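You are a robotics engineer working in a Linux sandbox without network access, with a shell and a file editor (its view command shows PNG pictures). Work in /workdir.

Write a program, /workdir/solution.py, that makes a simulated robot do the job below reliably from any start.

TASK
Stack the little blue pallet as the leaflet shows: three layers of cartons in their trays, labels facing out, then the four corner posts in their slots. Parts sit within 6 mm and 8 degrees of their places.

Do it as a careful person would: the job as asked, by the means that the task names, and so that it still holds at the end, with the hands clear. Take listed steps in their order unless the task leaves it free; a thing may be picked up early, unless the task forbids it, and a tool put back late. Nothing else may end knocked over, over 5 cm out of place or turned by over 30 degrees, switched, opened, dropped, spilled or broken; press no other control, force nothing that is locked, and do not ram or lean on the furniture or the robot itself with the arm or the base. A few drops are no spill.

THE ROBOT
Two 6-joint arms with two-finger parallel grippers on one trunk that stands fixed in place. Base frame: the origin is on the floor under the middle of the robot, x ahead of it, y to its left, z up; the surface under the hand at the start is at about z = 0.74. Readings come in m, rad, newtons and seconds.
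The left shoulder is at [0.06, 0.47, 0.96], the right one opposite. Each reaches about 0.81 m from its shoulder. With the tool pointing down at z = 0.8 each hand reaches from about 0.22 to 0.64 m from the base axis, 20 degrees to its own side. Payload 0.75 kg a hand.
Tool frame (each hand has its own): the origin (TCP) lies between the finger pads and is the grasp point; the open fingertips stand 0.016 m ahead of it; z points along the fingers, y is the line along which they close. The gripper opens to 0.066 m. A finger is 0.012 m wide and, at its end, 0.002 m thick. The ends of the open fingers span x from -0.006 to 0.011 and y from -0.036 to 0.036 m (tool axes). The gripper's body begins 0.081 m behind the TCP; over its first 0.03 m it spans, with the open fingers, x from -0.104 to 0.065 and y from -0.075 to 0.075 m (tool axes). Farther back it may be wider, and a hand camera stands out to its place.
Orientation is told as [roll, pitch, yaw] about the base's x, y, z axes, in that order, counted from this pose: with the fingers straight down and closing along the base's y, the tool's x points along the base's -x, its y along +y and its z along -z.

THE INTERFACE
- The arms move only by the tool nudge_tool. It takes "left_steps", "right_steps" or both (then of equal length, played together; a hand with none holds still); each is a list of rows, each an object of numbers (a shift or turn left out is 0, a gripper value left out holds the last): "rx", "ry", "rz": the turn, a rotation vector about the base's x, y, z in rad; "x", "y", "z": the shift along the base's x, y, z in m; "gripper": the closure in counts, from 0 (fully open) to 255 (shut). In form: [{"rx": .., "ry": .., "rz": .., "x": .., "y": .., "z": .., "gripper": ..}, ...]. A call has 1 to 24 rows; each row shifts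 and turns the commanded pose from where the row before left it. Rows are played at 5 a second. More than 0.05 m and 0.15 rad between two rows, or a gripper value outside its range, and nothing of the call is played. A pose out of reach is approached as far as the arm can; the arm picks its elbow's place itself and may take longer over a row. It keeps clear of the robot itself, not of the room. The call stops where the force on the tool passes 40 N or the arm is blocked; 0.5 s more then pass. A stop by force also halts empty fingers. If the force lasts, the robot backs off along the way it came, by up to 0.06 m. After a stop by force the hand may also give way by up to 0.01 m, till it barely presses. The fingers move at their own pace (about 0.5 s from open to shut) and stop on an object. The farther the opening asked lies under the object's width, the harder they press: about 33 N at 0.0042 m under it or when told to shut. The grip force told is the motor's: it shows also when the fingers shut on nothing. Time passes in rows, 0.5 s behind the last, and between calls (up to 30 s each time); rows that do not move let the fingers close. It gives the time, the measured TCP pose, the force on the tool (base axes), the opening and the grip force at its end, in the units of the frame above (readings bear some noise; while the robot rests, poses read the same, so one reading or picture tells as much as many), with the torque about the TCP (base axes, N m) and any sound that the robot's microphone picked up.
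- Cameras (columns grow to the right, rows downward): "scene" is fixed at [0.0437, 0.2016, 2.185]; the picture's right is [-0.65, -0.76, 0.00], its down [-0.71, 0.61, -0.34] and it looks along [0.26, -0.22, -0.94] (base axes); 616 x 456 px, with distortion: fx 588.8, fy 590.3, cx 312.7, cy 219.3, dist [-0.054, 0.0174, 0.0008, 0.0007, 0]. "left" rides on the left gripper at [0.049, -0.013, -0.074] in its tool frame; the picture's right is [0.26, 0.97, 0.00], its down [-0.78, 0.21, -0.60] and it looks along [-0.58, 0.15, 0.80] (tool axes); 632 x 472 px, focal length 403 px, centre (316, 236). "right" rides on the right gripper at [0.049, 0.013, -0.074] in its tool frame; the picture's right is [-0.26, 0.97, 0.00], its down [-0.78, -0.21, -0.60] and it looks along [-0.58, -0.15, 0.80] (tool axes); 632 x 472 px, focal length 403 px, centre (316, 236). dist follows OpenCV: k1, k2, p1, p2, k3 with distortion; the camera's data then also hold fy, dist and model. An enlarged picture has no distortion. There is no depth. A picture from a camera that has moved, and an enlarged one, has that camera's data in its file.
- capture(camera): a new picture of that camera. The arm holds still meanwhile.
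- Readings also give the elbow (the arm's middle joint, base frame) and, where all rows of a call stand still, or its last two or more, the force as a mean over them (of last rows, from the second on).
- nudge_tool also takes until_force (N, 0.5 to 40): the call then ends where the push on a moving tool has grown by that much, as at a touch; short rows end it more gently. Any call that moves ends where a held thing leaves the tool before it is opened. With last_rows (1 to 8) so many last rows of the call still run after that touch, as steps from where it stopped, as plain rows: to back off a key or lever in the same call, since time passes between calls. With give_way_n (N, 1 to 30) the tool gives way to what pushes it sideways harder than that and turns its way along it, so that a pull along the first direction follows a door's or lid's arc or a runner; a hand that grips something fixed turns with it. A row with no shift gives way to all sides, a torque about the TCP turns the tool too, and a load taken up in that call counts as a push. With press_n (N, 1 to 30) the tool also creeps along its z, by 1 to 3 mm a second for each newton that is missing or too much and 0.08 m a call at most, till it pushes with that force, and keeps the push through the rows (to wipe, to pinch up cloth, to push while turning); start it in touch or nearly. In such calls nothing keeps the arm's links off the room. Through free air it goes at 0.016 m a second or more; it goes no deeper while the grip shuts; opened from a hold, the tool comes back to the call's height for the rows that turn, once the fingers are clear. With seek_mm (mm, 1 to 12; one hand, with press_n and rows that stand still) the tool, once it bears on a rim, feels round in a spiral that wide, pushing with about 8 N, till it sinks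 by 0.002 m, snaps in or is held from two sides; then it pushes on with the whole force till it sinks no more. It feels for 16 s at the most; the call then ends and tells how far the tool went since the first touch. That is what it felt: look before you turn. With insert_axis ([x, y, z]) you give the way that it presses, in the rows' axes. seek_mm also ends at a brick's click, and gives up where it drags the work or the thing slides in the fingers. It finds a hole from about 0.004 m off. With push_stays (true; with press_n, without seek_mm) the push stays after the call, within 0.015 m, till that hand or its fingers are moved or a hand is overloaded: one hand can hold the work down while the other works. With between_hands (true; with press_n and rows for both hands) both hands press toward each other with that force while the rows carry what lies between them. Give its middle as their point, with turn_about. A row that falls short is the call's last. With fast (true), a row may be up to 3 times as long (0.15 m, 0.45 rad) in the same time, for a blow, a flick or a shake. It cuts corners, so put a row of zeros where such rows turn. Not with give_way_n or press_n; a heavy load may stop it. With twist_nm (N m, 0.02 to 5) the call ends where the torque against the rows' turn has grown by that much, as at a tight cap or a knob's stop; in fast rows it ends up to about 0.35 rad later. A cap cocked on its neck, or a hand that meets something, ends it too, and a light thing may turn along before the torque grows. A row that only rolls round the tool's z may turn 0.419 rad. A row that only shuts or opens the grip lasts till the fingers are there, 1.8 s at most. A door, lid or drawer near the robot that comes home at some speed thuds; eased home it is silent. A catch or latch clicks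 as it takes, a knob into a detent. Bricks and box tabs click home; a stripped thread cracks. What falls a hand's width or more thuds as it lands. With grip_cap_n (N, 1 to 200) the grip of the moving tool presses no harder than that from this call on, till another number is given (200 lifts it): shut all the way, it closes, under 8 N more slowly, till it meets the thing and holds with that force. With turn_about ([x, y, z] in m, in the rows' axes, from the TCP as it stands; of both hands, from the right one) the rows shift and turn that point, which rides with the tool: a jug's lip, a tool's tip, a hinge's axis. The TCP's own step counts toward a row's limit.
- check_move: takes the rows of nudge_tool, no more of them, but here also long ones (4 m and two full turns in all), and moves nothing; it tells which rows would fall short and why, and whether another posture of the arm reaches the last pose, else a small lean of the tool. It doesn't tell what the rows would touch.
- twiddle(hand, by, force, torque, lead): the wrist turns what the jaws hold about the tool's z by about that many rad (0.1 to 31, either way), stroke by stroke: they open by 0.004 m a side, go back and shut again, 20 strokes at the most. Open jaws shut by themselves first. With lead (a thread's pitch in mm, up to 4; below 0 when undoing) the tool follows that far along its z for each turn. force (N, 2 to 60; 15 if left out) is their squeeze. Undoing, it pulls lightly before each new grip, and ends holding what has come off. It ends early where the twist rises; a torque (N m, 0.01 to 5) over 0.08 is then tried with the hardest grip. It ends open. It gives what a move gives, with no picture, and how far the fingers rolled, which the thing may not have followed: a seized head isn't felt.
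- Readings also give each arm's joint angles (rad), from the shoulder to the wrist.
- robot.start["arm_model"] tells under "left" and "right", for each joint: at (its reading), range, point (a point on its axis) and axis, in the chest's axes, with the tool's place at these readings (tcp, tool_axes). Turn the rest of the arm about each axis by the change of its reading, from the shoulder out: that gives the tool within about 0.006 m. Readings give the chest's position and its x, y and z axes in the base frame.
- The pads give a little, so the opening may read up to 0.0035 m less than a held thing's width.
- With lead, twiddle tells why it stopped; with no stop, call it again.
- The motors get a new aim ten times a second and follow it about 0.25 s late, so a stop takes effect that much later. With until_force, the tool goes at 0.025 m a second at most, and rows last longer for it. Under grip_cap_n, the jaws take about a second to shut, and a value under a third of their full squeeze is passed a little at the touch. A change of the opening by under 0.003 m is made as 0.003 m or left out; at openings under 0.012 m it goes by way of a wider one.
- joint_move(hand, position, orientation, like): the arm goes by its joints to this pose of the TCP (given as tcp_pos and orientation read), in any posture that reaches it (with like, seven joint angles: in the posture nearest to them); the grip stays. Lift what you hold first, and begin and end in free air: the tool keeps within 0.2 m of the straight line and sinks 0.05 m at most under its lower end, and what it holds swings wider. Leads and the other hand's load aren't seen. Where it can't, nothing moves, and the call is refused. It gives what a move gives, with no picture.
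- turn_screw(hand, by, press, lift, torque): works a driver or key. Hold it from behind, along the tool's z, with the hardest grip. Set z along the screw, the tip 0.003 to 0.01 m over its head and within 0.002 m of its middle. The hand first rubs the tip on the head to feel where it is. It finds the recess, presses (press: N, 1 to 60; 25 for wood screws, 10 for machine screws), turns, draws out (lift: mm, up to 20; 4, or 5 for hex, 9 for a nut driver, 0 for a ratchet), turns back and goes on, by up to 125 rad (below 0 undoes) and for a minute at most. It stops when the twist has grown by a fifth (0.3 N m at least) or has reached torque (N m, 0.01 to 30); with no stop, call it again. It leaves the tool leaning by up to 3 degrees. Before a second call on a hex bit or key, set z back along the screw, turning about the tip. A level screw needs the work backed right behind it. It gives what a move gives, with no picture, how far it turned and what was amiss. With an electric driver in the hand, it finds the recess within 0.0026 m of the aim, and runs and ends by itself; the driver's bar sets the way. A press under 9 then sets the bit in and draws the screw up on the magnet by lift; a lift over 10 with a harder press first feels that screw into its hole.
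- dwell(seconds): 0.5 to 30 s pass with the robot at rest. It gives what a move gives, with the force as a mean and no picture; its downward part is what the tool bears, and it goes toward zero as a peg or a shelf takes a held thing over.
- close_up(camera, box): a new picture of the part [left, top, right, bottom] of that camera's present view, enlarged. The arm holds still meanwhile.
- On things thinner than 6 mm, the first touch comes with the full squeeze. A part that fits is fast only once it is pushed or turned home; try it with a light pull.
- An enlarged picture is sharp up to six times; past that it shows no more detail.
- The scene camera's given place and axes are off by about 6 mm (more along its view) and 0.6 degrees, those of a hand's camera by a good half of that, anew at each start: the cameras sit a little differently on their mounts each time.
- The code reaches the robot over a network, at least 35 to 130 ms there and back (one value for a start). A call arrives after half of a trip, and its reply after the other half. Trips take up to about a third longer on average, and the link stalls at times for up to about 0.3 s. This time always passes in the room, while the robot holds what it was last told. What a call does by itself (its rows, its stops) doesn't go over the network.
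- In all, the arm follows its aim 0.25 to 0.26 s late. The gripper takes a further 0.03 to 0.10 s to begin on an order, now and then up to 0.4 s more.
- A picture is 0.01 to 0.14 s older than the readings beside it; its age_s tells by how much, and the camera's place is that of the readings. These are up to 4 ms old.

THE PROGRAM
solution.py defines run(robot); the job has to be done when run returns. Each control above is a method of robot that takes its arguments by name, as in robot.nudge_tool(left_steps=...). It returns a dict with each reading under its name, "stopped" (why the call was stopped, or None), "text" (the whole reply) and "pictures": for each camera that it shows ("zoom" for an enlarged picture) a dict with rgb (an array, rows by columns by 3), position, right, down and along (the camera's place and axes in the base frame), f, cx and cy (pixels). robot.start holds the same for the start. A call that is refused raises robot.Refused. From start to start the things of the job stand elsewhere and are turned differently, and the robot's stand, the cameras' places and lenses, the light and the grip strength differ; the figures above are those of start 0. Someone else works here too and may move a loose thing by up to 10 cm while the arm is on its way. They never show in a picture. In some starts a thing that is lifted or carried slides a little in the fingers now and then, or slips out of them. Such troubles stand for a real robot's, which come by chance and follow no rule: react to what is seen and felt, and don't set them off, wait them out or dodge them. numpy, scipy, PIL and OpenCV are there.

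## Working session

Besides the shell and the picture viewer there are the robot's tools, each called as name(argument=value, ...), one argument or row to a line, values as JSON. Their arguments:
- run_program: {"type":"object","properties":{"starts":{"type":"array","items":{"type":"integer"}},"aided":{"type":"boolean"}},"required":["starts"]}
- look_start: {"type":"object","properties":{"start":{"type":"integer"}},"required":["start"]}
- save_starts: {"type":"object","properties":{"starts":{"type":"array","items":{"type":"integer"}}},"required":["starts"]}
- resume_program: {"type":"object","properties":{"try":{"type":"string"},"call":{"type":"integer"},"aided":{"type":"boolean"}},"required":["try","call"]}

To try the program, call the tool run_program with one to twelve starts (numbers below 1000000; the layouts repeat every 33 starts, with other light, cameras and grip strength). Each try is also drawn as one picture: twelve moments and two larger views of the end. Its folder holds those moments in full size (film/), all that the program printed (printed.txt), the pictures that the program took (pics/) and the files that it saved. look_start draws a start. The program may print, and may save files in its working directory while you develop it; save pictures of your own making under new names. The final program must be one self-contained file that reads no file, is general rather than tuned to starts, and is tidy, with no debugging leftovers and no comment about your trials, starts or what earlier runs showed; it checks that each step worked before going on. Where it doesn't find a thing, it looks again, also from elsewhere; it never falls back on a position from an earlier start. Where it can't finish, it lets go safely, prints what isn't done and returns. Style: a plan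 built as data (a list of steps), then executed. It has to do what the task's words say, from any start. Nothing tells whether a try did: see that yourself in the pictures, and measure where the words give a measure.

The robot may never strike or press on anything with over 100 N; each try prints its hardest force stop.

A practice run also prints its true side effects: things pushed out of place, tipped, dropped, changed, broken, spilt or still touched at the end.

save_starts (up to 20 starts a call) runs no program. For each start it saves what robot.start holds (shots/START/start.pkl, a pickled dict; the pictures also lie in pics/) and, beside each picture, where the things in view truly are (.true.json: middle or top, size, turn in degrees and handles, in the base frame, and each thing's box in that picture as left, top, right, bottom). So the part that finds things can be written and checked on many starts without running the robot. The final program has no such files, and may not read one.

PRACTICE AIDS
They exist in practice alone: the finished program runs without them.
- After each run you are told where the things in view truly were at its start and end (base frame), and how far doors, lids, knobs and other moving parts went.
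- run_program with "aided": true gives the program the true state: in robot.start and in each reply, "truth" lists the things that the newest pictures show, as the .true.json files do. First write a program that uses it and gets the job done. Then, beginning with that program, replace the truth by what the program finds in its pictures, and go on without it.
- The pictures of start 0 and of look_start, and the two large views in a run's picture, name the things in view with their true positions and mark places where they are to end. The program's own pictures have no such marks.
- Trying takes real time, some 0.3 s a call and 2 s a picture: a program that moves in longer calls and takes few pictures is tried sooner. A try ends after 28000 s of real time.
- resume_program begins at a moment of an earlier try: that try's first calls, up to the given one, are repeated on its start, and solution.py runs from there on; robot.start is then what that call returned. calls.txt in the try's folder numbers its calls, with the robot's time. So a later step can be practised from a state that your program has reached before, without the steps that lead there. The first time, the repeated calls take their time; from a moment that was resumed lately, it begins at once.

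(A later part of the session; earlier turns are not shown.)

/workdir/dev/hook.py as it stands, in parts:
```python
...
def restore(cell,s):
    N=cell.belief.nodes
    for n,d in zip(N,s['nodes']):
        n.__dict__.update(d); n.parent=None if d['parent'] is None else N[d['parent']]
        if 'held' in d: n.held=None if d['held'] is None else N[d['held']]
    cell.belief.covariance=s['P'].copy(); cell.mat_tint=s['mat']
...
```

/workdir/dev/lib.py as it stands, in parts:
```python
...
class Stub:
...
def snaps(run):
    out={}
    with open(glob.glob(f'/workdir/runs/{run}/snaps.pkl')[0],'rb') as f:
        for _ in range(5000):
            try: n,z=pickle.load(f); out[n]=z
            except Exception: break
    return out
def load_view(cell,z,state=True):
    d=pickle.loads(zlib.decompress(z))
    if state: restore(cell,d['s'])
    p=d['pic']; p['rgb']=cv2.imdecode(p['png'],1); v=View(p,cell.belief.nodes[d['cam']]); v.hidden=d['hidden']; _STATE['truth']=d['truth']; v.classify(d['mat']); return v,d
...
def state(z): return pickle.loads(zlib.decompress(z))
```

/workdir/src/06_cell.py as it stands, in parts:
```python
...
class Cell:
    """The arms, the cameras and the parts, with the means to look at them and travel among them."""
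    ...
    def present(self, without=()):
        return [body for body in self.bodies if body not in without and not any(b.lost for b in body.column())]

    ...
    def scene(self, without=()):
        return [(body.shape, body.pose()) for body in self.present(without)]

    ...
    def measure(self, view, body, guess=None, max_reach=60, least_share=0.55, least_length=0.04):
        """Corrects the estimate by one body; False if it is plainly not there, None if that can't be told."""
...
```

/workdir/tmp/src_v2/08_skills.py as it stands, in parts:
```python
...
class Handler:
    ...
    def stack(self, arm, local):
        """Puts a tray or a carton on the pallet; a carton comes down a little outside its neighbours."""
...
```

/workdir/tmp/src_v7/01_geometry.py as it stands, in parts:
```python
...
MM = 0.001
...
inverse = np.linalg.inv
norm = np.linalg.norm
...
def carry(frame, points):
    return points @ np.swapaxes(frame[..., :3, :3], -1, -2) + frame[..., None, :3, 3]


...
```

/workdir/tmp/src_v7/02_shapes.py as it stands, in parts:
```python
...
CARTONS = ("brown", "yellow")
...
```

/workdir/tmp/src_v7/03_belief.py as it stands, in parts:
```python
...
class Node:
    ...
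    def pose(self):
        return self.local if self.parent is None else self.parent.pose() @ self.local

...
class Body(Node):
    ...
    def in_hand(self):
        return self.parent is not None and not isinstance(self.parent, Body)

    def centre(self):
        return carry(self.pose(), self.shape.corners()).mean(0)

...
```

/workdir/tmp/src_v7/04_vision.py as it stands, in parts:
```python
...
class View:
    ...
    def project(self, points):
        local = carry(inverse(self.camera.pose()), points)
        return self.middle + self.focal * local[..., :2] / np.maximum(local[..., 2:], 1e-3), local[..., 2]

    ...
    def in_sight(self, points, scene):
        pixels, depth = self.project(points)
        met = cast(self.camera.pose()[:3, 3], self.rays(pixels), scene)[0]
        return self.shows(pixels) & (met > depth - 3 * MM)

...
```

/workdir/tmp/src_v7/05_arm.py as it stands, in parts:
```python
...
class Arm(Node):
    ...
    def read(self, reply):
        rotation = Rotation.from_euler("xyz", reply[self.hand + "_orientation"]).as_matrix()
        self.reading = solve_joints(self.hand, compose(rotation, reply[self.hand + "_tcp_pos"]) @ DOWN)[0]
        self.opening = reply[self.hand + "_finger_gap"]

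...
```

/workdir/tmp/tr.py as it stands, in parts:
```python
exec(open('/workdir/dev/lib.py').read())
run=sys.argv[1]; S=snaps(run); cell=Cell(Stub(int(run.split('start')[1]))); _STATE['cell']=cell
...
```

View /workdir/tmp/a.png

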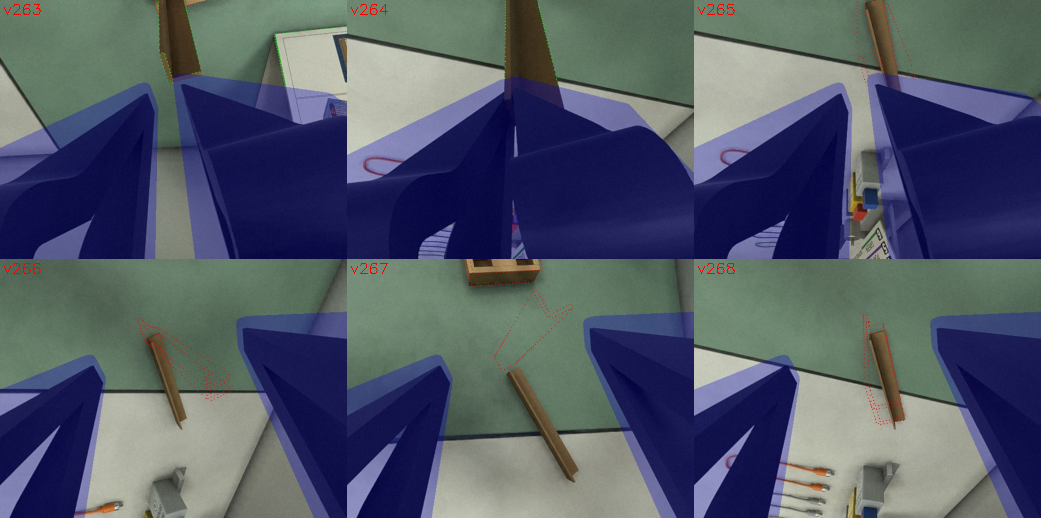

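```bash
cd /workdir && cat > tmp/lab.py <<'EOF'
exec(open('/workdir/dev/lib.py').read())
ims=[]
for run in sys.argv[1:]:
    S=snaps(run); cell=Cell(Stub(int(run.split('start')[1]))); _STATE['cell']=cell; best=[]
    for n in list(S)[5:200:2]:
        d=state(S[n]); restore(cell,d['s'])
        if d['cam'] not in(3,7): continue
        cam=cell.belief.nodes[d['cam']].pose()
        for b in cell.present():
            if b.kind in CARTONS and abs(b.label)>1 and not b.in_hand():
                eye=carry(inverse(b.pose()),cam[None,:3,3])[0]-[0,0,.02]; s=np.sign(b.label); f=(eye[1]*s-.022)/norm(eye); loc=carry(inverse(cam),b.centre()[None])[0]
                if f>.45 and abs(loc[0]/loc[2])<.5 and -.5<loc[1]/loc[2]<.05: best.append((f/norm(eye),n,cell.bodies.index(b)))
    k=0
    for _,n,i in sorted(best)[::-1][:12]:
        v,d=load_view(cell,S[n]); b=cell.bodies[i]; cell.measure(v,b); s=np.sign(b.label)
        X_,Z_=np.meshgrid(np.linspace(45,-45,360)*s,np.linspace(43,-3,184)); P=carry(b.pose(),np.stack([X_,22*s+0*X_,Z_],-1).reshape(-1,3)*MM)
        if v.in_sight(P[::97],cell.scene()).mean()<.6: continue
        px=v.project(P)[0].reshape(184,360,2).astype(np.float32); im=cv2.remap(v.rgb[:,:,::-1].copy(),px,None,cv2.INTER_CUBIC)
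        for z in (10,20,30): cv2.line(im,(0,(43-z)*4),(12,(43-z)*4),(0,0,255))
        ims.append(im); k+=1
        if k==3: break
ims=ims[:len(ims)//3*3]
cv2.imwrite('/workdir/tmp/a.png',np.vstack([np.hstack(ims[k:k+3]) for k in range(0,len(ims),3)]))
EOF
python tmp/lab.py 026_start2042 026_start1862 026_start1723 026_start1651
```

```text
  File "/workdir/tmp/lab.py", line 23, in <module>
    cv2.imwrite('/workdir/tmp/a.png',np.vstack([np.hstack(ims[k:k+3]) for k in range(0,len(ims),3)]))
                                     ~~~~~~~~~^^^^^^^^^^^^^^^^^^^^^^^^^^^^^^^^^^^^^^^^^^^^^^^^^^^^^^
    return _nx.concatenate(arrs, 0, dtype=dtype, casting=casting)
           ~~~~~~~~~~~~~~~^^^^^^^^^^^^^^^^^^^^^^^^^^^^^^^^^^^^^^^
ValueError: need at least one array to concatenate
```

View /workdir/tmp/a.png

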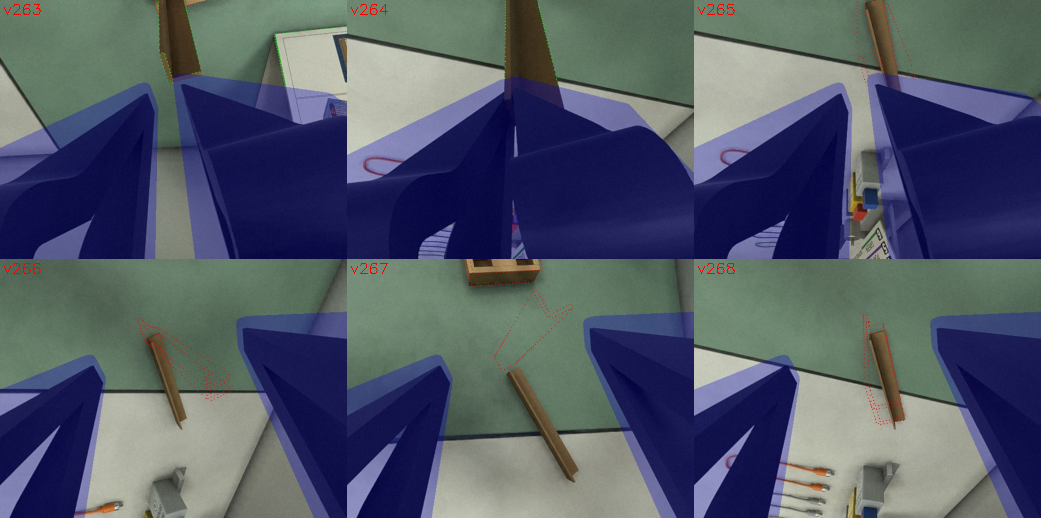

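```bash
cd /workdir && sed -i 's/if f>.45 and abs(loc\[0\]\/loc\[2\])<.5 and -.5<loc\[1\]\/loc\[2\]<.05/if f>.35 and loc[2]>.1 and abs(loc[0]\/loc[2])<.6 and -.5<loc[1]\/loc[2]<.1/; s/\[::-1\]\[:12\]/[::-1][:40]/' tmp/lab.py && python tmp/lab.py 026_start2042 026_start1862 026_start1723 026_start1651 && echo ok
```

```text
Traceback (most recent call last):
  File "/workdir/tmp/lab.py", line 23, in <module>
    cv2.imwrite('/workdir/tmp/a.png',np.vstack([np.hstack(ims[k:k+3]) for k in range(0,len(ims),3)]))
                                     ~~~~~~~~~^^^^^^^^^^^^^^^^^^^^^^^^^^^^^^^^^^^^^^^^^^^^^^^^^^^^^^
ValueError: need at least one array to concatenate
```

```bash
cd /workdir && python - <<'EOF'
exec(open('/workdir/dev/lib.py').read())
run='026_start2042';S=snaps(run); cell=Cell(Stub(2042)); _STATE['cell']=cell
print([ (i,type(n).__name__) for i,n in enumerate(cell.belief.nodes[:10])], set(state(S[n])['cam'] for n in list(S)[:30]))
v,d=load_view(cell,S[12]); print(d['cam'],[round(b.label,1) for b in cell.bodies])
b=cell.bodies[8]
X_,Z_=np.meshgrid(np.linspace(45,-45,360),np.linspace(43,-3,184)); P=carry(b.pose(),np.stack([X_,22+0*X_,Z_],-1).reshape(-1,3)*MM); print(v.in_sight(P[::97],cell.scene()).mean())
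EOF
```

```text
[(0, 'Node'), (1, 'Arm'), (2, 'Node'), (3, 'Node'), (4, 'Node'), (5, 'Arm'), (6, 'Node'), (7, 'Node'), (8, 'Node'), (9, 'Body')] {8, 3, 7}
7 [0.0, 0.0, 0.0, 0.0, 0.0, 0.0, 0.0, 0.0, 0.0, 0.0, np.float64(0.6), 0.0, np.float64(1.4), 0.0, 0.0, 0.0, np.float64(-0.7), 0.0, 0.0, 0.0, 0.0, 0.0]
0.0
```

```bash
cd /workdir && sed -i 's/^    k=0$/    k=0; print(len(best))/; s/        if v.in_sight(P\[::97\],cell.scene()).mean()<.6: continue/        vis=v.in_sight(P[::97],cell.scene()).mean(); print(n,i,round(vis,2),end="; ")\n        if vis<.6: continue/' tmp/lab.py && python tmp/lab.py 026_start2042 2>&1 | tail -8 | cut -c1-600
```

```text
124 17 0.0; 126 17 0.0; 140 17 0.0; 160 17 0.0; 124 16 0.0; Traceback (most recent call last):
  File "/workdir/tmp/lab.py", line 24, in <module>
    cv2.imwrite('/workdir/tmp/a.png',np.vstack([np.hstack(ims[k:k+3]) for k in range(0,len(ims),3)]))
                                     ~~~~~~~~~^^^^^^^^^^^^^^^^^^^^^^^^^^^^^^^^^^^^^^^^^^^^^^^^^^^^^^
    return _nx.concatenate(arrs, 0, dtype=dtype, casting=casting)
           ~~~~~~~~~~~~~~~^^^^^^^^^^^^^^^^^^^^^^^^^^^^^^^^^^^^^^^
ValueError: need at least one array to concatenate
```

```bash
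cd /workdir && cat > tmp/lab.py <<'EOF'
exec(open('/workdir/dev/lib.py').read())
ims=[]
for run in sys.argv[1:]:
    S=snaps(run); cell=Cell(Stub(int(run.split('start')[1]))); _STATE['cell']=cell; best=[]
    for n in list(S)[5:200]:
        d=state(S[n]); restore(cell,d['s'])
        if d['cam'] not in(3,7): continue
        cam=cell.belief.nodes[d['cam']].pose()
        for b in cell.present():
            if b.kind in CARTONS and abs(b.label)>1 and not b.in_hand():
                eye=carry(inverse(b.pose()),cam[None,:3,3])[0]-[0,0,.02]; s=np.sign(b.label); f=(eye[1]*s-.022)/norm(eye); loc=carry(inverse(cam),b.centre()[None])[0]
                if f>.35 and loc[2]>.05 and abs(loc[0]/loc[2])<.7 and -.55<loc[1]/loc[2]<.3: best.append((f/norm(eye),n,cell.bodies.index(b)))
    k=0; print(len(best))
    for q,n,i in sorted(best)[::-1][:60]:
        v,d=load_view(cell,S[n]); b=cell.bodies[i]; s=np.sign(b.label)
        X_,Z_=np.meshgrid(np.linspace(45,-45,360)*s,np.linspace(43,-3,184)); P=carry(b.pose(),np.stack([X_,22*s+0*X_,Z_],-1).reshape(-1,3)*MM)
        if v.in_sight(P[::97],cell.scene()).mean()<.6: continue
        cell.measure(v,b); P=carry(b.pose(),np.stack([X_,22*s+0*X_,Z_],-1).reshape(-1,3)*MM)
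        px=v.project(P)[0].reshape(184,360,2).astype(np.float32); im=cv2.remap(v.rgb[:,:,::-1].copy(),px,None,cv2.INTER_CUBIC)
        for z in (10,20,30): cv2.line(im,(0,(43-z)*4),(12,(43-z)*4),(0,0,255))
        ims.append(im); k+=1; print(n,i,round(q,2))
        if k==3: break
ims=ims[:len(ims)//3*3]
cv2.imwrite('/workdir/tmp/a.png',np.vstack([np.hstack(ims[k:k+3]) for k in range(0,len(ims),3)]))
EOF
python tmp/lab.py 026_start2042 026_start1862 026_start1723 026_start1651 2>&1 | tail -20 | tr '\n' ';'
```

```text
23;55 12 2.02;149 16 1.57;139 16 1.55;8;21 7 2.71;51 7 2.61;22 7 2.59;32;34 17 2.96;47 13 2.91;97 8 2.86;11;16 17 2.33;70 7 1.9;49 7 1.47;
```

View /workdir/tmp/a.png

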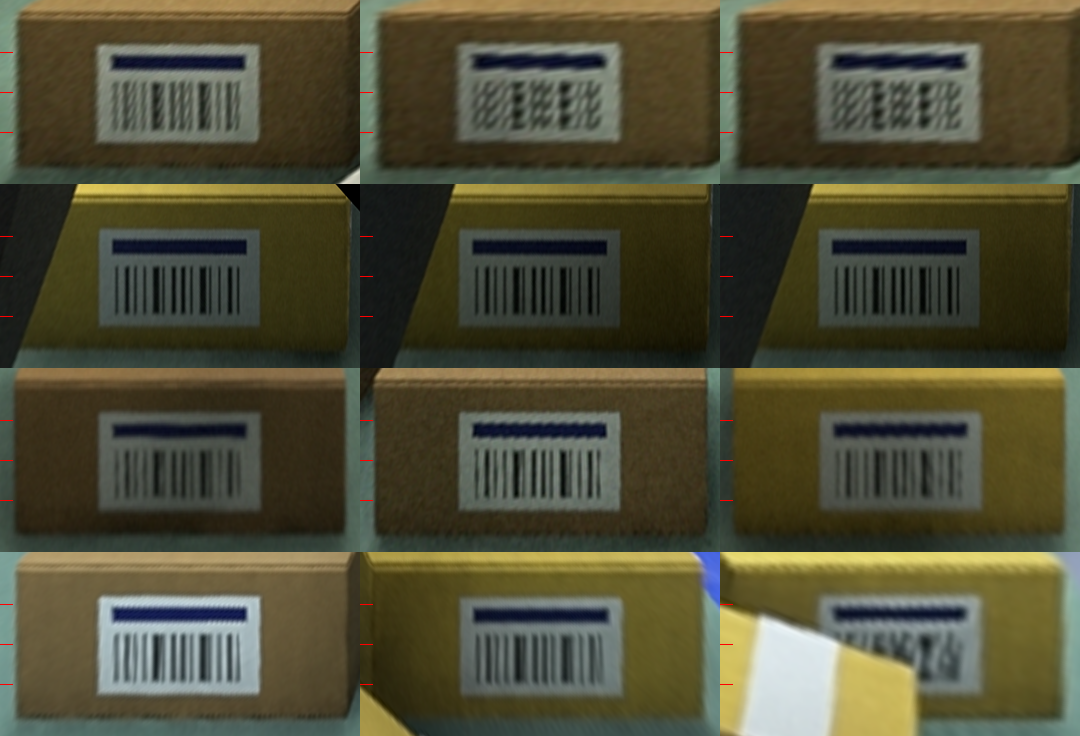

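```bash
cd /workdir && sed -e 's/s=np.sign(b.label); f=(eye\[1\]\*s-.022)\/norm(eye)/f=(abs(eye[0])-.042)\/norm(eye)/' -e 's/b=cell.bodies\[i\]; s=np.sign(b.label)/b=cell.bodies[i]; s=np.sign(carry(inverse(b.pose()),v.camera.pose()[None,:3,3])[0,0])/' -e 's/np.linspace(45,-45,360)\*s/np.linspace(25,-25,200)*s/; s/np.stack(\[X_,22\*s+0\*X_,Z_\],-1)/np.stack([42*s+0*X_,X_,Z_],-1)/g; s/184,360/184,200/' tmp/lab.py > tmp/lab2.py && python tmp/lab2.py 026_start2042 026_start1723 >/dev/null && echo ok
```

```text
ok
```

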